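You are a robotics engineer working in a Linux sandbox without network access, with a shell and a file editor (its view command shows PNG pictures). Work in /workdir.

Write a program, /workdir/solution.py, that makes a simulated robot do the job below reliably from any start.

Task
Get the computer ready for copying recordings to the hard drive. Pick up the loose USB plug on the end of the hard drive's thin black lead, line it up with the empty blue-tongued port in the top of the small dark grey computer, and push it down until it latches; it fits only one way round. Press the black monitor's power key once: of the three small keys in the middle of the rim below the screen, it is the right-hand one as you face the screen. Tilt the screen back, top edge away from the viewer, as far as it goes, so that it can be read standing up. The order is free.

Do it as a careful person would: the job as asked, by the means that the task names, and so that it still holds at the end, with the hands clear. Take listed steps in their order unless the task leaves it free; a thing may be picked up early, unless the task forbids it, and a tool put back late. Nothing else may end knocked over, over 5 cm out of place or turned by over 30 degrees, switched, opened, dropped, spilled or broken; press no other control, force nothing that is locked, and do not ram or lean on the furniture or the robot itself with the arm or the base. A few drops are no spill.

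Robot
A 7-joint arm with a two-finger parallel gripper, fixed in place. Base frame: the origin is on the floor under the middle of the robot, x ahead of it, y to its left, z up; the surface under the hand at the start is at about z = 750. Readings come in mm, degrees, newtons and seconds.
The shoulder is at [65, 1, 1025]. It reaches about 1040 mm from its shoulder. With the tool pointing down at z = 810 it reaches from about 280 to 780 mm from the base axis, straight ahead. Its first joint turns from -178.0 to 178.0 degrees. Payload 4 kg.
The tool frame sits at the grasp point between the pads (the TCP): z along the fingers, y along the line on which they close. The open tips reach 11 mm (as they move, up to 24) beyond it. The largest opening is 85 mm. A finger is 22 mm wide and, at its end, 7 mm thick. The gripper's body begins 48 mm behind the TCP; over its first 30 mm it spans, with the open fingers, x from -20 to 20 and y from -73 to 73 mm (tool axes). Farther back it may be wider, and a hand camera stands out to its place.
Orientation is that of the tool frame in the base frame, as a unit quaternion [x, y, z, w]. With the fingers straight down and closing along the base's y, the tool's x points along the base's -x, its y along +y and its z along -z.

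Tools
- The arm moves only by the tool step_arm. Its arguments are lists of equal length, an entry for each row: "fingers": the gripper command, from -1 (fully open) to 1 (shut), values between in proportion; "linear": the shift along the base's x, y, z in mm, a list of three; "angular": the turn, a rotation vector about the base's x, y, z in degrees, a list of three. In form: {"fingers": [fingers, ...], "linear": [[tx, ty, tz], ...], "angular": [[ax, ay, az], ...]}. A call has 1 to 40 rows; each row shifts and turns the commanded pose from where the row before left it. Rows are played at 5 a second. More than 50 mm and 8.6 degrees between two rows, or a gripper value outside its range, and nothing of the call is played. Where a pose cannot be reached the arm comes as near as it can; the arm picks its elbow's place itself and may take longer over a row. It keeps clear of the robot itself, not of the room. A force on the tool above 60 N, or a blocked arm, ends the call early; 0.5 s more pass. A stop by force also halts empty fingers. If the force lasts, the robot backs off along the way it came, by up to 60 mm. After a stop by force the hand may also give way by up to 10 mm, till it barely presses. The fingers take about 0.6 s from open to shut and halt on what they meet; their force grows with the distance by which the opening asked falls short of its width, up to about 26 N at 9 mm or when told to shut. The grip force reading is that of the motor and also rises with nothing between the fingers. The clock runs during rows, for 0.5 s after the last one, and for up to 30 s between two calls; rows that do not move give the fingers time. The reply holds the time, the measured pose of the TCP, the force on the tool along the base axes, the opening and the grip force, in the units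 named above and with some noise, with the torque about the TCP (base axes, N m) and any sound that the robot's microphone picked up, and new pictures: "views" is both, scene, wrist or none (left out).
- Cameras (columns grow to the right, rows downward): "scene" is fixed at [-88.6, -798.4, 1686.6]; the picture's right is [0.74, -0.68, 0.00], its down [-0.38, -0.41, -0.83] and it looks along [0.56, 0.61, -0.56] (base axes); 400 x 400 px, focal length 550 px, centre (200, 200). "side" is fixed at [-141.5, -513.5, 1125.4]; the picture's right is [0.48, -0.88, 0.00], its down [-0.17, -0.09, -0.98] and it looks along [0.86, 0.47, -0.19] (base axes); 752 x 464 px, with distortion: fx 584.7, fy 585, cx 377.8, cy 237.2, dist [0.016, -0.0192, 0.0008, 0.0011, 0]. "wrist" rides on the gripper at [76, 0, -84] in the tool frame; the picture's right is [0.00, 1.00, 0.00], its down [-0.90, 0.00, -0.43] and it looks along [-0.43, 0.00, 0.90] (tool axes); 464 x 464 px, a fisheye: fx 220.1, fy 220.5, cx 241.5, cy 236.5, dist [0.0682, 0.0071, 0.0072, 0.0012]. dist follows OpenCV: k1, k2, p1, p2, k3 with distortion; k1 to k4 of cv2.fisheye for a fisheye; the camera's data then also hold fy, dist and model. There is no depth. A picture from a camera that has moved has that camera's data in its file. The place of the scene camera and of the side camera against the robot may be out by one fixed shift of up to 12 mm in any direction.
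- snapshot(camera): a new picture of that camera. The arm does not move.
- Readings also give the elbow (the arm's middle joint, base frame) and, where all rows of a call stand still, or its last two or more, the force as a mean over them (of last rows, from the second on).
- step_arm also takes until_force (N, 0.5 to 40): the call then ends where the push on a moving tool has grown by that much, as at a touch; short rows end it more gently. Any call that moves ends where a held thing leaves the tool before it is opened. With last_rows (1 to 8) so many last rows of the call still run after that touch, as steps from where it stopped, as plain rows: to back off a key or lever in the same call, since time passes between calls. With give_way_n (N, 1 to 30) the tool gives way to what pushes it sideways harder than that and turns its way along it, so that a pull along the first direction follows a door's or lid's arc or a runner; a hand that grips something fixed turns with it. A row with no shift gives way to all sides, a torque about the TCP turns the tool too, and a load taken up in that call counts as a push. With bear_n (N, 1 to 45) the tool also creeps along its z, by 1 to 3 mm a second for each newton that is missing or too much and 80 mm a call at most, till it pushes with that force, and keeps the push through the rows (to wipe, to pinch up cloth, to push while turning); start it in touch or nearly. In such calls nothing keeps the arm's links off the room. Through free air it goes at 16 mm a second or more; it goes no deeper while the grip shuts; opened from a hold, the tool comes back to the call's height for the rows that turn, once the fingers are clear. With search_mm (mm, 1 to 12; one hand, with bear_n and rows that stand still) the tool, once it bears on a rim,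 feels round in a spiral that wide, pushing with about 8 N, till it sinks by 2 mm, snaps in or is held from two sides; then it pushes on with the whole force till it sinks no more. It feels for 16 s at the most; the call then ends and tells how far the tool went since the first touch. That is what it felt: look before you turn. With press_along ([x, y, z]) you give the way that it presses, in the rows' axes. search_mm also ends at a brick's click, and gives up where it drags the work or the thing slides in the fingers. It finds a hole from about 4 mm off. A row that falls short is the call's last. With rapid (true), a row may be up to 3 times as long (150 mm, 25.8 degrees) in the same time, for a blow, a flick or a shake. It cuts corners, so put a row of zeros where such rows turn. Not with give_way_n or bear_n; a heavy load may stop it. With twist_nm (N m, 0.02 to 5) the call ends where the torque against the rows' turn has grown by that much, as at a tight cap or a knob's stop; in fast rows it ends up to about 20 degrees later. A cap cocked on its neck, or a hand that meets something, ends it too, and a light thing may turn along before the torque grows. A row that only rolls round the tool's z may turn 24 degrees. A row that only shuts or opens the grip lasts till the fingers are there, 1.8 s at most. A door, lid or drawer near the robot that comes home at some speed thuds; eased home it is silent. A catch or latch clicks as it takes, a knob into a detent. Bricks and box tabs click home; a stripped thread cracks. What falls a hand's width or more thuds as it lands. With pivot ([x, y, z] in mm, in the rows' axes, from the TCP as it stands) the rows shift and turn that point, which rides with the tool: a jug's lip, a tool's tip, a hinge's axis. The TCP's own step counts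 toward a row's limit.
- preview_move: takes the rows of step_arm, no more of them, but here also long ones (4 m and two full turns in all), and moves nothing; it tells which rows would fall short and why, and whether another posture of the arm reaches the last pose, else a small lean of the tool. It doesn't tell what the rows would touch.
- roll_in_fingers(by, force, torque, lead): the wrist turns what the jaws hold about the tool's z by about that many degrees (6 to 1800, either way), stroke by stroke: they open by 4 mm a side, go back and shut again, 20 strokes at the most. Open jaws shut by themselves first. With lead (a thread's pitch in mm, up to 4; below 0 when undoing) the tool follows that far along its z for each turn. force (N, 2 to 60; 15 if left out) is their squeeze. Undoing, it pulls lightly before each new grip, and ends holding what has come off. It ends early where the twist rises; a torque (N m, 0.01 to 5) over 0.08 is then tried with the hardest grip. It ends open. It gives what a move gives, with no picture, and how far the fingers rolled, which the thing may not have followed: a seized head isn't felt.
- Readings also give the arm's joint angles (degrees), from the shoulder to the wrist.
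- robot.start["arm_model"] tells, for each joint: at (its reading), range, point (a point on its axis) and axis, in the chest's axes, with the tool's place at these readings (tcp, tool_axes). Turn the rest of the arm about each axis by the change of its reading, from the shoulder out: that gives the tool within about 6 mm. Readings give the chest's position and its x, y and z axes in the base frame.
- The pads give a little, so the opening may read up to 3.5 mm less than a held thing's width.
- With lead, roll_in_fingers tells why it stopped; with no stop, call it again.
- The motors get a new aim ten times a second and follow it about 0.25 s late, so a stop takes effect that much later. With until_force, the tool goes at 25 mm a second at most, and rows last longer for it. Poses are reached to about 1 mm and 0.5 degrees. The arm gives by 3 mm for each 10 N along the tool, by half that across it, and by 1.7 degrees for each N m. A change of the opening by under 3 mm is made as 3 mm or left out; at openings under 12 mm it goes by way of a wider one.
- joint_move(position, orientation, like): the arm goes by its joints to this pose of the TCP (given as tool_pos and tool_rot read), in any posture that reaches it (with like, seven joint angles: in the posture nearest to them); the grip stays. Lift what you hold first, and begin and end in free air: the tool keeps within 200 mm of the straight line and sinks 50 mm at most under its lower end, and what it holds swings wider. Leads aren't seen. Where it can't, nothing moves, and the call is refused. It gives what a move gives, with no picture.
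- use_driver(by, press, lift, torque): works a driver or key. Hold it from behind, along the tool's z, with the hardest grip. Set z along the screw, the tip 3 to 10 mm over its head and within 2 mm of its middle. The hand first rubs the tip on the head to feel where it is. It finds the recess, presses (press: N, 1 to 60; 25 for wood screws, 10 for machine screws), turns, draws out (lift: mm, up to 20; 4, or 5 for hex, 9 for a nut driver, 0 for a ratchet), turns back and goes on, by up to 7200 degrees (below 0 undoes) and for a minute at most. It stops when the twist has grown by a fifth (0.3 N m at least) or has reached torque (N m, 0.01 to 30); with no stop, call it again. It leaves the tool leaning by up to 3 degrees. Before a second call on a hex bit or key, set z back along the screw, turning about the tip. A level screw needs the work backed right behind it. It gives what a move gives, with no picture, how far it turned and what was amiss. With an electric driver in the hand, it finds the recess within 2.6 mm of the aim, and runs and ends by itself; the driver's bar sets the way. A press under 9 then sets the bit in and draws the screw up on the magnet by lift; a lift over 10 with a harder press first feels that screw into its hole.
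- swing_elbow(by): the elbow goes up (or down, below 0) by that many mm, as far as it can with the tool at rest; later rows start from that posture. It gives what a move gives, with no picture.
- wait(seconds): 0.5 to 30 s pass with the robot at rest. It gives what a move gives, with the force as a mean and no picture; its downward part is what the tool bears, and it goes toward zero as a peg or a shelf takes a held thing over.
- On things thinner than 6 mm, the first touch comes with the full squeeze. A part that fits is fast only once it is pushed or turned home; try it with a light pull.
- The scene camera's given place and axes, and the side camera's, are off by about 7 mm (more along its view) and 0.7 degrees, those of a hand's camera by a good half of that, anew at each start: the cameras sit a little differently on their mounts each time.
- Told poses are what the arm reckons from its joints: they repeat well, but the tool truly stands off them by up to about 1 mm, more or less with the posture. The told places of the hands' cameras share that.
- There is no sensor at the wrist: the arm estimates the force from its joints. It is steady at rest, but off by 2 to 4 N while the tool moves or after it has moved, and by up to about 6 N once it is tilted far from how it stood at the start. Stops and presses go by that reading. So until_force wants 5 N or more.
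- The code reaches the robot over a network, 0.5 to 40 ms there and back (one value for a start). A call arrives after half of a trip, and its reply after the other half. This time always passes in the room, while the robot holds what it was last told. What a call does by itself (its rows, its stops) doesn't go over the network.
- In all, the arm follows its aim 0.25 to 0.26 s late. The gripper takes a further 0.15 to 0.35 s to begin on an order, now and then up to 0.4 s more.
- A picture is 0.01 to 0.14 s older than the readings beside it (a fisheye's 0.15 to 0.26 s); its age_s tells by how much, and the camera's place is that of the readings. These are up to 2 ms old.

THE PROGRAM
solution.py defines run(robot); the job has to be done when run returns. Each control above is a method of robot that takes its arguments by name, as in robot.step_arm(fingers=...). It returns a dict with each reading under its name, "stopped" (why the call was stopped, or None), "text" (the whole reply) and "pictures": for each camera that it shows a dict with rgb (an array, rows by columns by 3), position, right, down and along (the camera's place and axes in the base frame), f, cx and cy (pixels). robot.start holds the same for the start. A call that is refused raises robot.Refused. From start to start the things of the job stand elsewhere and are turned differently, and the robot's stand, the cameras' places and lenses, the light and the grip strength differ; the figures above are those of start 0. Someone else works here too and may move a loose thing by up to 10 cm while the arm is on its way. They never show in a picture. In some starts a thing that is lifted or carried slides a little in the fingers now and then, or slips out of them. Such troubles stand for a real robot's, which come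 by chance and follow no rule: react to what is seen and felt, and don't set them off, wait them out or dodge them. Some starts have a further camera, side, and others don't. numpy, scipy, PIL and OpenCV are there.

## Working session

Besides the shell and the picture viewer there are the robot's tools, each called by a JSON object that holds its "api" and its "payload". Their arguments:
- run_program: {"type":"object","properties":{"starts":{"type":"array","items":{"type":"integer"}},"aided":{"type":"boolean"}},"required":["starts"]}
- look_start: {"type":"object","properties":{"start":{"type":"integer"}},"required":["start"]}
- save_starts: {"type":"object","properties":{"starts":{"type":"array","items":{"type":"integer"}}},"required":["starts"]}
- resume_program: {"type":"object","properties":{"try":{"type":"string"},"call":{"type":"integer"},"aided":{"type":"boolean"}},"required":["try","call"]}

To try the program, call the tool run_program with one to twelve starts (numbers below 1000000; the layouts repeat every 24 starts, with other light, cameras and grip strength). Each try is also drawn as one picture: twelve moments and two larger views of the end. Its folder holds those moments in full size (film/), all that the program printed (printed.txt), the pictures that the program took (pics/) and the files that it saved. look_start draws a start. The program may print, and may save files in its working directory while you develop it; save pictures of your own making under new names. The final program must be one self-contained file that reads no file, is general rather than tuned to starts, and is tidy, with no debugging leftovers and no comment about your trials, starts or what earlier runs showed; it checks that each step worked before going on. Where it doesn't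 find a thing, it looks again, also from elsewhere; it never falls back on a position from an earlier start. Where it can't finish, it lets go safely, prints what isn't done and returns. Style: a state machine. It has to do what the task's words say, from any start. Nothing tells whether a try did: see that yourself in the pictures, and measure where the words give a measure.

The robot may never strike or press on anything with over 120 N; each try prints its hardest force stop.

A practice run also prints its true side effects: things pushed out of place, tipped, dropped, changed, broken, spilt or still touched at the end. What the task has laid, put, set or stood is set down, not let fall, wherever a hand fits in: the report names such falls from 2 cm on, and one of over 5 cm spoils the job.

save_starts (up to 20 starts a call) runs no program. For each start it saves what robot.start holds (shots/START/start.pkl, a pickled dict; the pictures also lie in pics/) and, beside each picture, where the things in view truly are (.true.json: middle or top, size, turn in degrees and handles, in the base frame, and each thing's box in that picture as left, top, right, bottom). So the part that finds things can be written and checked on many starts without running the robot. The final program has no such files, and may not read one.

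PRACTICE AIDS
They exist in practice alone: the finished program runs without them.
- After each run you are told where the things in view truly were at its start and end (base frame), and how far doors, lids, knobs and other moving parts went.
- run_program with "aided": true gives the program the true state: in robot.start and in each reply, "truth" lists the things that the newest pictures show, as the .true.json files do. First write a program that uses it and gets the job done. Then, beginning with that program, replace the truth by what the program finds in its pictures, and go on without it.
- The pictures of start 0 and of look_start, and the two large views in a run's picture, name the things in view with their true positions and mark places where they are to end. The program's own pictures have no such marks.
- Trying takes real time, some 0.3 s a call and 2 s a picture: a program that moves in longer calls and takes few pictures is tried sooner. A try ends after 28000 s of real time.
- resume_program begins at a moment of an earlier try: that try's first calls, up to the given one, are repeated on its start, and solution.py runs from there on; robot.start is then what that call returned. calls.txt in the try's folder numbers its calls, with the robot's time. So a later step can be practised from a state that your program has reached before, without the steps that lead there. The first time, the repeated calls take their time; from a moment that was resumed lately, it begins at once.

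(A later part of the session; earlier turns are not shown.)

```bash
cd /workdir && sed -n 420,830p solution.py
```

```text
        thirds = cv2.blur(facing, (1, int(width / 6) * 2 + 1))
        ends = cv2.blur(-facing, (int(depth / 2) * 2 - 1, 1))
        sides = [shifted(thirds, s * depth / 2, k * width / 3) for s in (-1, 1) for k in (-1, 0, 1)]
        sides += [shifted(ends, 0, s * width / 2) for s in (-1, 1)]
        score = np.mean(np.log(np.maximum(sides, 0) + 0.15), 0)
        grid = plane_grid(centre, half, step, heading(yaw), heading(yaw + 90))
        score[np.linalg.norm(grid - centre, axis=2) > reach] = -np.inf
        if score.max() > best[0]:
            best = score.max(), grid.reshape(-1, 3)[score.argmax()], yaw
    return np.exp(best[0]) - 0.15, best[1], best[2]


def draw_marks(marks, step):
    """A patch of bright and dark bars, each given by its middle, size and tone; and its own middle."""
    marks = np.array(marks, float)
    low, high = (marks[:, :2] - marks[:, 2:4] / 2).min(0) - 4, (marks[:, :2] + marks[:, 2:4] / 2).max(0) + 4
    middle = (low + high) / 2
    xs, ys = (m + step * np.arange(-n, n + 1) for m, n in zip(middle, ((high - low) / 2 / step).astype(int)))
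    patch = sum(tone * np.outer(np.clip((height / 2 - np.abs(ys - y)) / step + 0.5, 0, 1),
                                np.clip((width / 2 - np.abs(xs - x)) / step + 0.5, 0, 1))
                for x, y, width, height, tone in marks)
    return patch.astype(np.float32), middle


def find_marks(view, marks, origin, ex, ey, reach, step):
    """Where a pattern of marks lies in a plane: the match (up to 1) and the pattern's origin."""
    pattern, middle = draw_marks(marks, step)
    rows, columns = np.array(pattern.shape) // 2 + int(reach / step)
    grid = (origin + (middle[0] + step * np.arange(-columns, columns + 1))[None, :, None] * ex
            + (middle[1] + step * np.arange(-rows, rows + 1))[:, None, None] * ey)
    red = view.sample(np.log(view.rgb[..., 0].astype(np.float32) + 12), grid)
    softness, broad = max(0.6 * view.pixel_size(origin) / step, 0.6), 8 / step
    patch = np.tanh((blur(red, 0.6) - blur(red, broad)) / 0.5)
    match = cv2.matchTemplate(patch, blur(pattern, softness) - blur(pattern, broad), cv2.TM_CCOEFF_NORMED)
    row, col = np.add(np.unravel_index(match[1:-1, 1:-1].argmax(), np.subtract(match.shape, 2)), 1)
    across = col + summit(match[row, col - 1:col + 2]) - int(reach / step)
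    down = row + summit(match[row - 1:row + 2, col]) - int(reach / step)
    return match[row, col], origin + step * (across * ex + down * ey)


# Marks on the computer's top, from the port: x along the port, y toward the vents.
PORT_MARKS = [(0, 0, 12.6, 5.1, -1), (0.3, -10.1, 13.6, 5.2, 0.7)]
TOP_MARKS = PORT_MARKS + [(66.3, -0.5, 13, 13, 0.5)] + [(25.3, 51.5 + 8.9 * k, 118, 3, -0.6) for k in range(12)]
PORT_FROM_MIDDLE = np.array([-25.3, -70.0, 0.0])


def find_port(view, port, yaws, reach, marks=TOP_MARKS, step=1.0):
    """The best match of the marks near `port`: its score, the port's middle and the computer's yaw."""
    return max((find_marks(view, marks, port, heading(yaw), heading(yaw + 90), reach, step) + (yaw,)
                for yaw in yaws), key=lambda found: found[0])


KEY_HEIGHT, LAMP_HEIGHT = DESK + 70, DESK + 75


def find_lamp(view, near, yaw, reach):
    """The standby lamp over the power key: a white spot in a red halo. None where none is lit."""
    grid = plane_grid(level(near) + LAMP_HEIGHT * UP, reach, 0.5, heading(yaw - 90), UP)
    red, green, _ = cv2.split(view.sample(view.rgb.astype(np.float32), grid))
    bright = blur(red, 3)
    spot = bright - np.max([shifted(bright, *step) for step in ((14, 0), (-14, 0), (0, 12))], 0)
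    halo = shifted(blur(red - green, 5) - blur(red - green, 25), 0, 8)
    score = np.minimum(spot / 4, 2 * halo)[15:-15, 15:-15]
    row, col = np.add(np.unravel_index(score.argmax(), score.shape), 15)
    if score.max() < 15:
        return None
    around = np.s_[row - 8:row + 9, col - 8:col + 9]
    weight = np.maximum(bright[around] - 0.8 * bright[around].max(), 0)
    sight = np.average(grid[around], (0, 1), np.dstack([weight] * 3)) - view.position
    return view.position + sight * (LAMP_HEIGHT - view.position[2]) / sight[2]


# ---------------------------------------------------------------- finding the plug

PLUG_MIDDLE = 22.0          # from the tip to the middle of the body
PLUG_WIDTH, PLUG_THICKNESS = 15.0, 8.0

# A plug on a level surface: the place under its body, its heading, and whether it lies on a broad face.
Plug = collections.namedtuple("Plug", "place yaw flat")


def plug_match(view, image, grid, step, flat):
    """For each place of a patch: how clearly a plug that points along the rows shows there."""
    (body, shell), margin = (7.5, 6.0) if flat else (4.0, 2.4), int(40 / step)
    grain = view.pixel_size(grid[len(grid) // 2, len(grid) // 2])
    patch = blur(view.sample(image, grid), max(0.5 * grain / step, 0.6))
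    across, along = (g * max(grain, 1.0) / step for g in np.gradient(patch[..., :2], axis=(0, 1)))
    size = len(grid) - 2 * margin

    def mean(values, length, width, ahead, aside):
        box = cv2.blur(values, (int(length / step) // 2 * 2 + 1, int(width / step) // 2 * 2 + 1))
        shift = np.float32([[1, 0, -margin - (ahead + PLUG_MIDDLE) / step], [0, 1, -margin - aside / step]])
        return cv2.warpAffine(box, shift, (size, size))

    def grey_edge(inward):
        return np.hypot(inward[..., 0], 3 * np.maximum(inward[..., 1], 0))

    def bright_edge(inward):
        return np.maximum(inward[..., 0], -0.3 * inward[..., 0])

    edges = [bright_edge(-mean(along, 0, 2 * shell - 1, 0, 0)),
             bright_edge(mean(along, 0, 2 * shell - 1, -12, 0)),
             grey_edge(mean(along, 0, 2 * body - 1, -33, 0))]
    for side in (-1, 1):
        edges += [grey_edge(-side * mean(across, 18, 0, -22.5, side * body)),
                  bright_edge(-side * mean(across, 9, 0, -6, side * shell)),
                  grey_edge(-side * mean(across, 9, 0, -39, side * 2.5))]
    rough = np.hypot(across[..., 0], along[..., 0])
    around = [mean(rough, 8, 20, 9, 0)] + [mean(rough, 36, 5, -18, s * (body + 11)) for s in (-1, 1)]
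    metal, casing = mean(patch, 9, 3, -6, 0), [mean(patch, 8, 4, ahead, 0) for ahead in (-18, -28)]
    shine = metal[..., 0] - np.maximum(casing[0][..., 0], casing[1][..., 0])
    if flat:        # with its label on top, the casing is warmer than the metal and brighter than the lead
        label = np.minimum(*casing)
        shine = np.maximum(shine, np.minimum(3 * (label - metal)[..., 1], (label - mean(patch, 6, 2, -39, 0))[..., 0]))
    in_sight = np.minimum(metal[..., 2], casing[1][..., 2])
    return (np.mean(np.log(np.array(edges) + 0.01), 0) - np.log(np.mean(around, 0) + 0.02)
            + 0.5 * np.log(np.clip(shine / 0.3, 0.05, 1)) + 3 * (in_sight - 1))


def best_plug(view, centre, reach, step, yaws, flat, ruled_out=()):
    image, margin, best = np.dstack([tones(view), view.clear()]), int(40 / step), (-np.inf, Plug(centre, 0.0, flat))
    top = (PLUG_THICKNESS if flat else PLUG_WIDTH) * UP
    for yaw in yaws:
        grid = plane_grid(centre + top, reach + margin * step, step, heading(yaw), heading(yaw + 90))
        score = plug_match(view, image, grid, step, flat).ravel()
        places = grid[margin:-margin, margin:-margin].reshape(-1, 3) - top
        for other in ruled_out:
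            score[np.linalg.norm(places - other, axis=1) < 20] = -np.inf
        if score.max() > best[0]:
            best = score.max(), Plug(places[score.argmax()], yaw, flat)
    return best


def find_plug(view, centre, reach, ruled_out=()):
    """The best match on the level of `centre`: its score, and how the plug lies."""
    step, yaws = 1.5 if reach > 80 else 1.0, np.arange(0, 360, 10)
    rough = [best_plug(view, centre, reach, step, yaws, flat, ruled_out)[1] for flat in (False, True)]
    return max((best_plug(view, place, 3, 0.5, yaw + np.arange(-10, 11, 2), flat) for place, yaw, flat in rough),
               key=lambda found: found[0])


def label_shows(view, plug):
    """How much more orange the plug's left side (a flat one's top) is than its casing and the desk at its ends."""
    orange = -np.diff(np.log(blur(view.rgb.astype(np.float32), 0.6) + 12), axis=2)
    ahead, left = heading(plug.yaw), heading(plug.yaw + 90)

    def tone(point):
        return view.sample(orange, point + np.linspace(-6, 6, 7)[None, :, None] * ahead).mean((0, 1))

    def contrast(place):
        face = place + (PLUG_THICKNESS * UP if plug.flat else 4 * left + PLUG_WIDTH / 2 * UP)
        casing = face - 16 * ahead if plug.flat else place + PLUG_WIDTH * UP - 2 * left
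        return min(*(tone(face) - tone(casing)), *(np.mean(tone(face) - tone(face + s * ahead)) for s in (26, -24)))

    return max(contrast(plug.place + aside * left) for aside in range(-4, 5))


def plug_stands(view, port):
    """How much darker than the computer's top beside it the picture is where a plug in the port would end."""
    aside = unit(np.cross(port - view.position, UP))
    grid = port + np.arange(20, 30)[:, None, None] * UP + np.arange(-24, 25)[None, :, None] * aside
    profile = view.sample(tones(view)[..., 0], grid).mean(0)
    return np.median(profile) - ndimage.uniform_filter1d(profile, 5)[20:29].min()


def clutter(view, places, radius):
    """For each place, the share of the desk round it that shows sharp edges or is out of sight."""
    sharp = np.hypot(*np.gradient(blur(tones(view)[..., 0], 1.2))) > 0.1
    busy = np.maximum(sharp, 0.3 * (1 - view.clear())).astype(np.float32)
    return np.array([view.sample(busy, plane_grid(place, radius, 2)).mean() for place in places])


# ---------------------------------------------------------------- the job

FINGERTIP = 24.5            # how far the shut fingers reach beyond the TCP
HIGH = DESK + 490           # a height of the TCP that clears everything on the desk
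PRESS_DOWN = {"press_along": [0, 0, -1]}
EDGE_LEAN = 68              # the hand's lean at the port when it holds the plug by its faces
PORT_BIAS = 2.5             # the slanted look puts the port this much too far away
PRELOAD = 3.0               # how far below the computer's top the tip is aimed while it feels for the port
SWEEP_LINES = [(10, 0)] + [(15, y) for y in (1.1, -1.1, 0, 2.2, -2.2, 0.5, -0.5, 1.6, -1.6)]   # half length, offset
KEY_RISE, KEY_STROKE = 2.3, 3.9     # how far the key stands out of the rim, and how far the finger aims beyond it
TILT_TRAVEL = 51.5          # how far the screen's top edge moves from upright to its stop


class Job:
    """A state machine: each state is a method that does one step, checks it and returns the next state."""

    def __init__(self, robot):
        self.robot, self.arm = robot, Arm(robot)
        self.parts = {"the plug is not latched in its port": [self.find_port, 8],
                      "the power key is not pressed": [self.find_key, 3],
                      "the screen is not tilted back": [self.push_screen, 3]}
        self.part, self.surveys, self.layings = None, 0, 0
        self.screen = self.facing = self.face = self.key = self.key_view = self.corner = self.lamp_was_lit = None
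        self.computer = self.port = self.port_yaw = self.port_axes = self.inward = self.by_width = None
        self.plug = self.hint = self.desk_view = self.spot = self.roll = self.tip = self.top = self.free_force = None
        self.trail, self.lines = [], []

    def run(self):
        state = self.next_part
        while state:
            try:
                state = state()
            except (Trouble, self.robot.Refused) as trouble:
                print(f"{state.__name__}: {trouble}")
                state = self.recover
        for undone in self.parts:
            print("Not done:", undone)

    def next_part(self):
        self.part = next((part for part, (_, tries) in self.parts.items() if tries > 0), None)
        if self.part is None:
            return self.withdraw
        return self.survey if self.screen is None else self.parts[self.part][0]

    def finish_part(self):
        del self.parts[self.part]
        return self.next_part

    def recover(self):
        """Lays down what the hand still holds, gets clear, and counts a failed try."""
        arm = self.arm
        with contextlib.suppress(Trouble, self.robot.Refused):
            if self.trail and self.holds_plug():
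                if arm.position[2] > COMPUTER_TOP and np.linalg.norm(level(arm.position - self.computer)) < 200:
                    arm.go(arm.position + 30 * UP, step=6)
                    arm.travel(*self.overview())
                for position, axes in self.trail[:0:-1]:
                    arm.go(position, axes, 20)
                self.lay_down(*self.trail[0])
        with contextlib.suppress(Trouble, self.robot.Refused):
            if self.trail:
                self.trail, self.hint = [], arm.position
            arm.grip(np.clip(arm.opening, 32, 85))
            self.back_off()
        self.parts[self.part][1] -= 1
        return self.next_part

    def withdraw(self):
        with contextlib.suppress(Trouble, self.robot.Refused):
            az = azimuth(self.arm.position)
            self.arm.travel(400 * heading(az) + HIGH * UP, leaning(az, 10))

    def back_off(self):
        arm = self.arm
        if arm.position[2] < HIGH - 60:
            arm.go(arm.position - 55 * arm.axes[:, 2], step=12)
            arm.go(arm.position + 40 * UP)
        arm.grip(85)

    # ------------------------------------------------------------ looking round

    def look_at(self, point, *offsets):
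        """A picture of a point, taken from the first of these offsets that the camera can safely get to."""
        for back, twist, lean, offset in itertools.product((0, 50, 100, 170), (0, 80, -80), (20, -5, 40), offsets):
            az, sight = azimuth(point) + twist, back * unit(level(point)) - offset
            axes = leaning(az, np.clip(lean + np.degrees(np.arctan2(sight @ heading(az), -sight[2])), -20, 70))
            with contextlib.suppress(Unreachable):
                self.arm.travel(point - sight - axes @ MOUNT, axes, room=35)
                return self.arm.look()
        raise Unreachable("there is no room to look")

    def look_over_desk(self, azimuths, radius=540):
        views = []
        for az in azimuths:
            self.arm.travel(radius * heading(az) + HIGH * UP, leaning(az, 50))
            views.append(self.arm.look())
        return views

    def survey(self):
        """Looks over the desk from high up, calibrates the camera and finds the monitor and the computer."""
        arm, scene = self.arm, self.robot.start["pictures"]["scene"]
        if arm.position[2] > MONITOR_TOP:
            arm.move(level(arm.position) + HIGH * UP)
        sight = np.array(scene["along"])
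        ahead = azimuth(scene["position"] + sight * (DESK + 100 - scene["position"][2]) / sight[2])
        spread = min(45 + 15 * self.surveys, 90)
        self.surveys += 1
        views = self.look_over_desk(ahead + np.arange(spread, -spread - 1, -30))
        arm.mount = mounting(np.median([mount_error(view.picture) for view in views], 0))
        views = [View(view.picture, view.tcp, view.tool, arm.mount) for view in views]
        middle, reach = 600 * heading(ahead), 400 + 5 * spread
        score, place, yaw = find_top(views, middle + COMPUTER_TOP * UP, reach, COMPUTER_SIZE, np.arange(0, 180, 3))
        if score > 0.38:
            self.note_computer(place, yaw)
        self.find_monitor(views, middle, reach, np.arange(0, 180, 1.5))
        return self.next_part

    def note_computer(self, place, yaw):
        self.computer, self.port_yaw = place, yaw
        self.arm.planner.obstacles["computer"] = Box(place - 65 * UP, yaw, COMPUTER_SIZE + (130,))

    def find_monitor(self, views, near, reach, yaws):
        _, place, yaw = find_top(views, level(near) + MONITOR_TOP * UP, reach, MONITOR_SIZE, yaws)
        score, place, yaw = find_top(views, place, 12, MONITOR_SIZE, yaw + np.arange(-2, 2.1, 0.25), 1.5)
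        if score < 0.33:
            self.screen = None
            raise Trouble("the monitor is not in sight")
        self.facing = yaw if heading(yaw) @ place > 0 else yaw + 180
        self.screen = level(place) - (MONITOR_SIZE[0] / 2 + 1) * heading(self.facing)
        self.arm.planner.obstacles["monitor"] = Box(
            self.screen + 75 * heading(self.facing) + (DESK + 183) * UP, self.facing, (150, MONITOR_SIZE[1], 366))

    def revisit_monitor(self):
        az = azimuth(self.screen)
        views = self.look_over_desk((az + 16, az - 14))
        self.find_monitor(views, self.screen, 130, self.facing + np.arange(-30, 30, 1.5))

    # ------------------------------------------------------------ the port

    def overview(self):
        """A pose that has the computer's top in sight."""
        out = unit(level(self.computer))
        return self.computer + 150 * UP - 140 * out, leaning(azimuth(out), 48)

    def fit_port(self, view, yaws, reach):
        guesses = [find_port(view, self.computer + turn(UP, yaw) @ PORT_FROM_MIDDLE, yaw + np.arange(-4, 4.1, 1), reach)
                   for yaw in yaws]
        return max(guesses, key=lambda found: found[0])

    def find_port(self):
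        """Finds the port, and the side from which the hand can bring the plug the right way round."""
        arm = self.arm
        if self.port is not None:
            return self.seek_plug
        if self.computer is None:
            self.screen = None
            raise Trouble("the computer is not in sight")
        arm.travel(*self.overview())
        score, port, yaw = self.fit_port(arm.look(), (self.port_yaw, self.port_yaw + 180), 50)
        if score < 0.65:
            self.computer = None
            raise Trouble("the computer's top is not where it was seen")
        self.note_computer(port - turn(UP, yaw) @ PORT_FROM_MIDDLE, yaw)
        self.by_width = heading(yaw + 90) @ port > heading(yaw + 180) @ port
        self.inward = heading(yaw + (90 if self.by_width else 180))
        self.port_axes = leaning(azimuth(self.inward), 90 if self.by_width else EDGE_LEAN)
        close = port + 55 * UP - 22 * self.inward
        arm.travel(close + 30 * UP - 50 * self.inward, self.port_axes)
        arm.go(close)
        score, port, _ = find_port(arm.look(), port, [yaw], 8, PORT_MARKS, 0.25)
        arm.go(close + 30 * UP - 50 * self.inward)
        if score < 0.8:
            raise Trouble("the port does not show from close by")
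        self.port = port - PORT_BIAS * self.inward
        return self.seek_plug

    # ------------------------------------------------------------ the plug on the desk

    def seek_plug(self):
        """Looks down on one stretch of the desk after the other, the likeliest first."""
        left, right = sorted((azimuth(self.screen), azimuth(self.computer)), reverse=True)
        places = [radius * heading(az) + DESK * UP for radius in (480, 700)
                  for az in np.arange(right - 25, left + 40, 10000 / radius)] + [self.computer]
        hint = 480 * heading((left + right) / 2) if self.hint is None else self.hint
        places.sort(key=lambda place: np.linalg.norm(level(place - hint)))
        ruled_out = []
        for place in [level(hint) + DESK * UP] + places:
            if self.arm.planner.obstacles["monitor"].distance(place) < 30:
                continue
            with contextlib.suppress(Unreachable):
                view = self.look_at(place, 270 * UP + 170 * unit(level(place)) - 0.35 * level(place))
                for _ in range(3):
                    score, plug = find_plug(view, place, 100 if place is self.computer else 190, ruled_out)
                    if score < 1.15:
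                        break
                    if self.confirm_plug(plug):
                        return self.choose_spot
                    ruled_out.append(plug.place)
        raise Trouble("the plug is not in sight")

    def confirm_plug(self, guess):
        """Whether a likeness of the plug is clear from closer by, has the label, or is new on the bare desk."""
        with contextlib.suppress(Unreachable):
            score, self.plug = find_plug(self.look_at(guess.place, 220 * UP, 280 * UP), guess.place, 25)
            if not 1.2 < score < 1.7:
                return score > 1.2
            view = self.look_for_label(self.plug)
            score = max(score, find_plug(view, self.plug.place, 10)[0])
            is_new = self.desk_view is not None and clutter(self.desk_view, [self.plug.place], 25)[0] < 0.15
            has_label = label_shows(view, self.plug) > 0.1
            return has_label and not self.plug.flat or (has_label or is_new) and score > 1.45
        return False

    def look_for_label(self, plug):
        """A picture of a plug's left side, or of its top if it lies flat."""
        side = heading(plug.yaw + 90) * (0 if plug.flat else 0.5)
        return self.look_at(plug.place, 230 * (UP + side), 310 * (UP + side))

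    def sees_label(self, plug):
        return label_shows(self.look_for_label(plug), plug) > 0.06

    def sight_plug(self, reach=45):
        """Finds the plug again from close by; tells whether it lies as it was thought to."""
        before = self.plug
        score, self.plug = find_plug(self.arm.look(), before.place, reach)
        self.hint = before.place
        if score < 1.15:
            raise Trouble("the plug is not where it was seen")
        return np.linalg.norm(self.plug.place - before.place) < 12 and abs(wrap(self.plug.yaw - before.yaw)) < 15

    def choose_spot(self):
        """Picks a bare piece of desk, well away from the monitor, where the hand has room to take the plug."""
        if self.spot is None:
            side = np.sign(wrap(azimuth(self.computer) - azimuth(self.screen)))
            places = np.array([radius * heading(azimuth(self.screen) + side * az) + DESK * UP
                               for radius in (440, 480, 520) for az in range(30, 64, 3)])
            gaps = self.arm.planner.obstacles["monitor"].distance(places)
            self.desk_view = self.look_at(places[np.abs(gaps - 300).argmin()], 330 * UP)
            place = places[(clutter(self.desk_view, places, 80) + np.abs(gaps - 300) / 2000).argmin()]
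```

```bash
cd /workdir && sed -n 830,1220p solution.py
```

```text
            place = places[(clutter(self.desk_view, places, 80) + np.abs(gaps - 300) / 2000).argmin()]
            self.spot = Plug(place, azimuth(place) + side * 110, False)
        return self.check_lie

    def check_lie(self):
        """Decides whether the plug can be gripped for the port as it lies, and else how to lay it anew."""
        place, yaw, flat = self.plug
        self.roll = 0
        if np.linalg.norm(place - self.spot.place) < 70 and abs(wrap(yaw - self.spot.yaw)) < 65:
            if flat:
                right_way_up = not self.sees_label(self.plug)
            else:       # a plug that leans to its left hides the label from both sides
                right_way_up = self.sees_label(self.plug) or not self.sees_label(Plug(place, yaw + 180, flat))
            if right_way_up and (self.by_width or not flat):
                return self.view_plug
            self.roll = 40 * (1 if right_way_up or not flat and self.layings % 2 else -1)
        self.layings += 1
        if self.layings % 4 == 0:
            raise Trouble("the plug does not stay the right way up")
        return self.shift_plug

    def holds_plug(self):
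        return self.arm.fingers > 0.9 and 5 < self.arm.opening < 19

    def grasp(self, plug, way, lean, roll):
        """The pose in which the fingertips are beside a plug's body, just over the surface."""
        ahead = way * heading(plug.yaw)
        axes = turn(heading(plug.yaw), roll) @ leaning(azimuth(ahead), lean)
        lowest = 1.2 + 11 * abs(axes[2, 0]) + 14 * abs(axes[2, 1])
        return plug.place + lean / 5 * ahead + lowest * UP - FINGERTIP * axes[:, 2], axes

    def shifting_grasp(self):
        """A grasp from above that the arm can get to, and from which the wrist can turn to the spot."""
        swing = wrap(self.spot.yaw - self.plug.yaw) - wrap(azimuth(self.spot.place) - azimuth(self.plug.place))
        for roll, lean, way in itertools.product((0, 20, -20), (28, 0, 50), (-1, 1)):
            position, axes = self.grasp(self.plug, way, lean, roll)
            wrist = wrap(azimuth(way * heading(self.plug.yaw)) - azimuth(self.plug.place))
            if (max(abs(wrist), abs(wrist + swing)) < 165
                    and self.arm.planner.postures(position - 50 * axes[:, 2], axes, self.arm.joints)):
                return way, lean, roll
        raise Trouble("the plug lies out of reach")

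    def shift_plug(self):
        """Takes the plug from where it lies and lays it on the bare spot."""
        arm = self.arm
        for _ in range(3):
            way, lean, roll = self.shifting_grasp()
            position, axes = self.grasp(self.plug, way, lean, roll)
            arm.travel(position - 50 * axes[:, 2], axes)
            if self.sight_plug():
                break
        position, axes = self.grasp(self.plug, way, lean, roll)
        arm.grip(32)
        arm.go(position - 22 * axes[:, 2], axes, 10)
        arm.move(position, axes, 4, until_force=8)
        arm.grip(0)
        self.trail = [(arm.position, axes)]
        if not self.holds_plug():
            raise Trouble("the fingers missed the plug")
        self.carry(arm.position + 60 * UP, axes, 10)
        position, laid = self.grasp(self.spot, way, lean, self.roll)
        midway = level(arm.position + position) / 2 + arm.position[2] * UP
        self.carry(midway, turn(UP, wrap(self.spot.yaw - self.plug.yaw) / 2) @ axes, 25)
        self.carry(position + 60 * UP, laid, 25)
        self.lay_down(position, laid)
        self.plug = self.spot
        self.sight_plug(70)
        return self.check_lie

    def carry(self, position, axes, step):
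        self.arm.go(position, axes, step)
        self.trail.append((position, axes))
        if not self.holds_plug():
            raise Trouble("the plug has slipped out")

    def lay_down(self, position, axes):
        """Sets the plug down; if one end comes first, it is levered level before the fingers open."""
        arm = self.arm
        arm.go(position + 35 * UP, axes, 15)
        arm.move(position + 0.5 * UP, axes, 3, until_force=10)
        for _ in range(4):
            if arm.position[2] > position[2] + 3:
                arm.hold(6, bear_n=18, **PRESS_DOWN)
        arm.grip(arm.opening + 16)
        self.trail, self.hint = [], position
        self.back_off()

    def view_plug(self):
        """Measures the plug's place from straight above."""
        ahead, flat = heading(self.plug.yaw), self.plug.flat
        self.arm.travel(self.plug.place + 85 * UP + MOUNT[0] * ahead, frame(-UP, -ahead))
        if not self.sight_plug() or self.plug.flat != flat:
            raise Trouble("the plug has moved")
        return self.grip_faces if not self.by_width else self.grip_width if flat else self.roll_plug

    def grip_faces(self):
        """Grips the plug by its broad faces, with the fingers slanted toward its tip."""
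        arm, place, ahead = self.arm, self.plug.place, heading(self.plug.yaw)
        axes = turn(heading(self.plug.yaw + 90), EDGE_LEAN - 90) @ frame(-UP, -ahead)
        position = place - 12.4 * ahead + 1.2 * UP - axes @ [11, 0, FINGERTIP]
        arm.grip(35)
        arm.go(position - 30 * axes[:, 2], axes)
        arm.move(position, axes, 5, until_force=10)
        arm.grip(0)
        self.trail = [(arm.position, arm.axes)]
        if not 6.8 < arm.opening < 9.2 or arm.position[2] > position[2] + 3:
            raise Trouble("the plug does not sit square in the fingers")
        self.tip = arm.axes.T @ (place + PLUG_MIDDLE * ahead + PLUG_WIDTH / 2 * UP - arm.position) * [1, 0, 1]
        return self.bring_plug

    def roll_plug(self):
        """Rolls the plug on to its label between the fingers, and shuts them before the lead can turn it back."""
        arm, ahead, left = self.arm, heading(self.plug.yaw), heading(self.plug.yaw + 90)
        gap, axes = 16.0, turn(ahead, 30) @ frame(-UP, -ahead)
        hinge = self.plug.place - 8 * ahead + 3.5 * left - axes @ [0, gap / 2, FINGERTIP]
        arc = [hinge + 15.8 * (np.cos(a) * left + np.sin(a) * UP) for a in np.radians(np.linspace(108, 52, 22))]
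        arm.grip(gap)
        arm.go(arc[0] + 20 * UP, axes)
        arm.go(arc[0] + UP, axes, 6)
        arm.hold(5, bear_n=8, **PRESS_DOWN)
        arm.rows(np.diff(arc, axis=0), np.zeros((21, 3)), bear_n=8, **PRESS_DOWN)
        arm.grip(0)
        self.trail = [(arm.position, arm.axes)]
        arm.go(level(arm.position + FINGERTIP * arm.axes[:, 2]) + (DESK + 10 + FINGERTIP) * UP, frame(-UP, -ahead))
        return self.bed_plug

    def grip_width(self):
        """Grips a plug that lies flat across its width, high enough for the desk to right it if it leans."""
        arm, ahead = self.arm, heading(self.plug.yaw)
        position = self.plug.place - 8 * ahead + (4 + FINGERTIP) * UP
        arm.grip(35)
        arm.go(position + 25 * UP, frame(-UP, -ahead))
        arm.move(position, step=5, until_force=10)
        arm.grip(0)
        return self.bed_plug

    def bed_plug(self):
        """Presses the held plug on to the desk, rocking, so that it lies square and deep between the pads."""
        arm = self.arm
        self.trail = [self.grasp(self.plug, -1, 0, 40)]     # let go in this pose, it rolls back on to its edge
        rocking = np.outer(np.repeat([2.5, -2.5, 2.5, -2.5], [3, 6, 6, 3]), heading(self.plug.yaw + 90))
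        for _ in range(3):
            arm.hold(8, bear_n=20, **PRESS_DOWN)
            arm.rows(0 * rocking, rocking, bear_n=20, pivot=[0, 0, -22], **PRESS_DOWN)
            arm.hold(3, bear_n=10, **PRESS_DOWN)
            if 14.3 < arm.opening < 15.6 and arm.position[2] < DESK + FINGERTIP + 3:
                self.tip = np.array([-PLUG_MIDDLE - 8, 0, arm.position[2] - DESK - PLUG_THICKNESS / 2])
                return self.bring_plug
        raise Trouble("the plug does not sit square in the fingers")

    # ------------------------------------------------------------ plugging in

    def bring_plug(self):
        """Carries the plug, tip down, to the port, and checks on the way that the computer has stayed."""
        arm, az = self.arm, azimuth(self.computer)
        # Should it have to be laid back, the tip goes first: a plug set down on its rear end kinks its lead.
        self.trail = [self.grasp(self.plug, -1, 45 if self.by_width else EDGE_LEAN - 45, 0)]
        self.carry(arm.position + 80 * UP, arm.axes, 12)
        self.carry(500 * heading(az) + (DESK + 160) * UP, leaning(az, 0), 25)
        self.carry(*self.overview(), 20)
        score, port, _ = self.fit_port(arm.look(), [self.port_yaw], 50)
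        if score < 0.25 or np.linalg.norm(port - self.port) > 12:
            self.port = None
            raise Trouble("the computer is not where it was")
        arm.travel(self.over_port(-50, 0, 50), self.port_axes)
        arm.go(self.over_port(0, 0, 25), step=12)
        self.lines = list(SWEEP_LINES)
        return self.touch_top

    def port_frame(self):
        return turn(UP, azimuth(self.inward))

    def over_port(self, inward, aside, up):
        """Where the TCP is when the plug's tip is so far from the port."""
        return self.port + self.port_frame() @ [inward, aside, up] - self.port_axes @ self.tip

    def tip_offset(self):
        """From the port to the plug's tip: inward, aside and up."""
        return (self.arm.position + self.arm.axes @ self.tip - self.port) @ self.port_frame()

    def depth(self):
        return self.top - self.tip_offset()[2]

    def load(self):
        """The force on the plug: inward, aside and up."""
        return (self.arm.force - self.free_force) @ self.port_frame()

    def nudge(self, shift, count=3, pitch=0, **options):
        """Shifts the aim of the plug's tip (inward, aside, up), and pitches the hand about the tip."""
        arm, axes = self.arm, self.port_frame()
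        stopped = arm.rows([axes @ shift / count] * count, [axes[:, 1] * pitch / count] * count,
                           pivot=(arm.axes @ self.tip).tolist(), **options)
        if not self.holds_plug():
            raise Trouble("the plug has slipped out")
        return stopped

    def press(self, inward, aside, down, pitch=0):
        """One step toward pressing the plug with these forces."""
        self.nudge(np.clip((self.load() + [inward, aside, -down]) * [0.35, 0.3, 0.45], -2.5, 2.5), pitch=pitch)

    def ease_off(self):
        for _ in range(16):
            self.press(0, 0, -2)
            if self.load()[2] < 2:
                break

    def touch_top(self):
        """Sets the plug's tip down just beyond the port."""
        if not self.lines:
            raise Trouble("the plug does not go into the port")
        reach, aside = self.lines[0]
        self.arm.go(self.over_port(reach, aside, 14), self.port_axes, 6)
        self.free_force = self.arm.force
        self.nudge([0, 0, -30], 40, until_force=5)
        self.top = self.tip_offset()[2]
        for _ in range(8):      # the stop may come short of the top, so the tip must be felt to sink no more
            if self.top < (-3.5 if self.by_width else -8):
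                break
            self.nudge([0, 0, -PRELOAD])
            before, self.top = self.top, self.tip_offset()[2]
            if self.top > before - 0.5:
                return self.sweep
        raise Trouble("the plug has shifted in the fingers")

    def sweep(self):
        """Draws the tip lightly back over the port until it drops in or is held."""
        reach, aside = self.lines.pop(0)
        heights, drags = [self.top], [0]
        for _ in range(int(2 * reach / 1.4) + 2):
            self.nudge([-1.4, np.clip(0.5 * (aside - self.tip_offset()[1]), -0.5, 0.5), 0])
            heights.append(self.tip_offset()[2])
            drags.append(self.load()[0])
            held = min(drags[-2:]) > min(np.median(drags[3:-2] + [3.5]) + 3, 6.3)
            if held or heights[-1] < max(heights[-3:]) - 1.2:
                return self.push_home
        return self.lift_tip

    def lift_tip(self):
        self.ease_off()
        self.nudge([0, 0, max(self.depth(), 0) + 10], 8)
        return self.touch_top

    def straighten(self, way):
        """A plug that has turned in the fingers meets the port early or late and sticks in its mouth.
        Moving the hand on till it is over the port turns the plug back."""
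        for _ in range(4):
            self.press(0, 0, 11)
        if abs(self.tip_offset()[0]) > 3 and self.depth() < 4.5:
            for force in np.minimum(np.arange(4, 24), 15):
                if way * self.tip_offset()[0] > -0.5:
                    break
                self.press(way * force, 0, 8)

    def push_home(self):
        """Pushes lightly into the port's mouth, then firmly; where the plug sticks, it is wiggled and rocked."""
        self.arm.heard, way = "", -np.sign(self.tip_offset()[0])
        self.straighten(way)
        start, pitched = self.tip_offset(), 0
        remedies = [(3, 0, 0), (-3, 0, 0), (0, 3, 0), (0, -3, 0)] + [(0, 0, 2 * way)] * 5 + [(0, 0, -2 * way)] * 10
        for _ in range(60):
            force = 25 if self.depth() > 4.5 else 11
            stuck = self.load()[2] > force - 2.5
            finger = self.arm.position + self.arm.axes @ [-11, 0, FINGERTIP]
            if stuck and 4.5 < self.depth() < 16 and finger[2] < COMPUTER_TOP + 1.5:
                return self.grip_higher
            if stuck and not remedies:
                break
            inward, aside, pitch = remedies.pop(0) if stuck else (0, 0, 0)
            self.press(inward, aside, force, pitch)
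            pitched += pitch
            if "snap" in self.arm.heard:
                return self.let_go
            if np.linalg.norm(level(self.tip_offset() - start)) > 5 + abs(pitched) / 2:
                break
        return self.lift_tip

    def grip_higher(self):
        """Takes a new hold on a plug that stands in the port, but has slid too deep into the fingers to go home."""
        arm = self.arm
        self.ease_off()
        arm.grip(arm.opening + 6)
        arm.go(arm.position + 6 * UP, step=3)
        arm.grip(0)
        self.tip = self.tip - arm.axes.T @ (6 * UP)
        return self.push_home

    def let_go(self):
        self.ease_off()
        self.arm.grip(35)
        self.trail = []
        self.back_off()
        if plug_stands(self.arm.look(), self.port) < 0.15:
            self.hint = self.port
            raise Trouble("the port is empty again")
        return self.finish_part

    # ------------------------------------------------------------ the monitor

    def facing_pose(self, point):
        """Tool axes that put an upper corner of the shut fingers on a point of the screen, and that corner."""
        arm, options = self.arm, []
        for off in (-20, 20, -40, 40):
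            axes = leaning(self.facing + off, 60)
            corner = axes @ [11, 7 * np.sign(off), FINGERTIP]
            postures = arm.planner.postures(point - 90 * heading(self.facing + off) + 40 * UP - corner,
                                            axes, arm.joints)
            if postures:
                options.append((min(arm.planner.slack(postures[0]), 15), -abs(off), -off, axes, corner))
        if not options:
            raise Trouble("the monitor is out of reach")
        return max(options, key=lambda option: option[:3])[3:]

    def find_key(self):
        self.revisit_monitor()
        arm, into = self.arm, heading(self.facing)
        self.key = self.screen - 3 * into + 3 * heading(self.facing - 90) + KEY_HEIGHT * UP
        axes, self.corner = self.facing_pose(self.key)
        self.key_view = self.key - 70 * unit(level(axes[:, 2])) + 30 * UP - self.corner
        arm.travel(self.key_view - 50 * axes[:, 2] + 50 * UP, axes)
        arm.go(self.key_view, axes)
        lamp = find_lamp(arm.look(), self.key, self.facing, 30)
        if self.lamp_was_lit is None:
            self.lamp_was_lit = lamp is not None
        if self.lamp_was_lit != (lamp is not None):
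            self.back_off()
            return self.finish_part
        if lamp is not None:
            self.key = level(lamp) - 1.2 * into + 1.1 * heading(self.facing - 90) + KEY_HEIGHT * UP
        return self.feel_rim

    def feel_rim(self):
        """Touches the bare rim beside the keys lightly, to learn just how far off it is."""
        arm, into = self.arm, heading(self.facing)
        beside = self.key + 26 * heading(self.facing - 90) + 2 * UP - self.corner
        arm.grip(0)
        arm.go(beside - 9 * into, step=15)
        forces = []
        for _ in range(22):
            arm.rows([0.5 * into] * 2 + [0 * into] * 2, np.zeros((4, 3)))
            forces.append(-arm.force @ into)
            if len(forces) > 2 and forces[-1] > np.median(forces) + 2.5:
                self.key = self.key + ((arm.position - beside) @ into - KEY_RISE) * into
                self.face = level(self.key) + KEY_RISE * into
                arm.rows([-5 * into] * 3, np.zeros((3, 3)))
                return self.press_key
        raise Trouble("the rim is not where it was seen")

    def press_key(self):
        """Presses and lets go in one brisk, short stroke, so that the key has no time to chatter."""
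        arm, into = self.arm, heading(self.facing)
        front = self.key + heading(self.facing - 90) - self.corner
        arm.go(front - 10 * into, step=10)
        arm.go(front - 5 * into, step=2)
        arm.rows(np.outer([(front - arm.position) @ into + KEY_STROKE, -14, 0], into), np.zeros((3, 3)))
        arm.go(self.key_view, step=15)
        arm.grip(85)
        if self.lamp_was_lit == (find_lamp(arm.look(), self.key, self.facing, 30) is not None):
            raise Trouble("the lamp has not changed")
        self.back_off()
        return self.finish_part

    def push_screen(self):
        """Pushes the top of the rim back until the hand stalls at the hinge's stop; more would rock the monitor."""
        if self.face is None:
            self.revisit_monitor()
            self.face = self.screen
        arm, into = self.arm, heading(self.facing)
        rim = self.face + (MONITOR_TOP - 11) * UP
        axes, corner = self.facing_pose(rim)
        arm.travel(rim - 90 * into + 40 * UP - corner, axes)
        arm.grip(0)
        arm.go(rim - 28 * into - corner, axes, 20)
        arm.go(rim - 20 * into - corner, axes, 3)
        idle, gone = arm.force, -20
        for _ in range(36):
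            step = (2.0 if gone < TILT_TRAVEL - 16 else 0.7) * into
            arm.rows([step] * 3 + [0 * step] * 2, np.zeros((5, 3)))
            before, gone, force = gone, (arm.position + corner - rim) @ into, (idle - arm.force) @ into
            stalled = gone < before + 1.1
            at_stop = force > 4 and gone > TILT_TRAVEL + (-4 if stalled else 2)
            if at_stop or force > 16 or gone > TILT_TRAVEL + 6:
                break
        arm.rows([-1.5 * into] * 14, np.zeros((14, 3)))
        if not at_stop:
            raise Trouble("the screen's stop was not felt")
        self.back_off()
        return self.finish_part


def run(robot):
    Job(robot).run()
```

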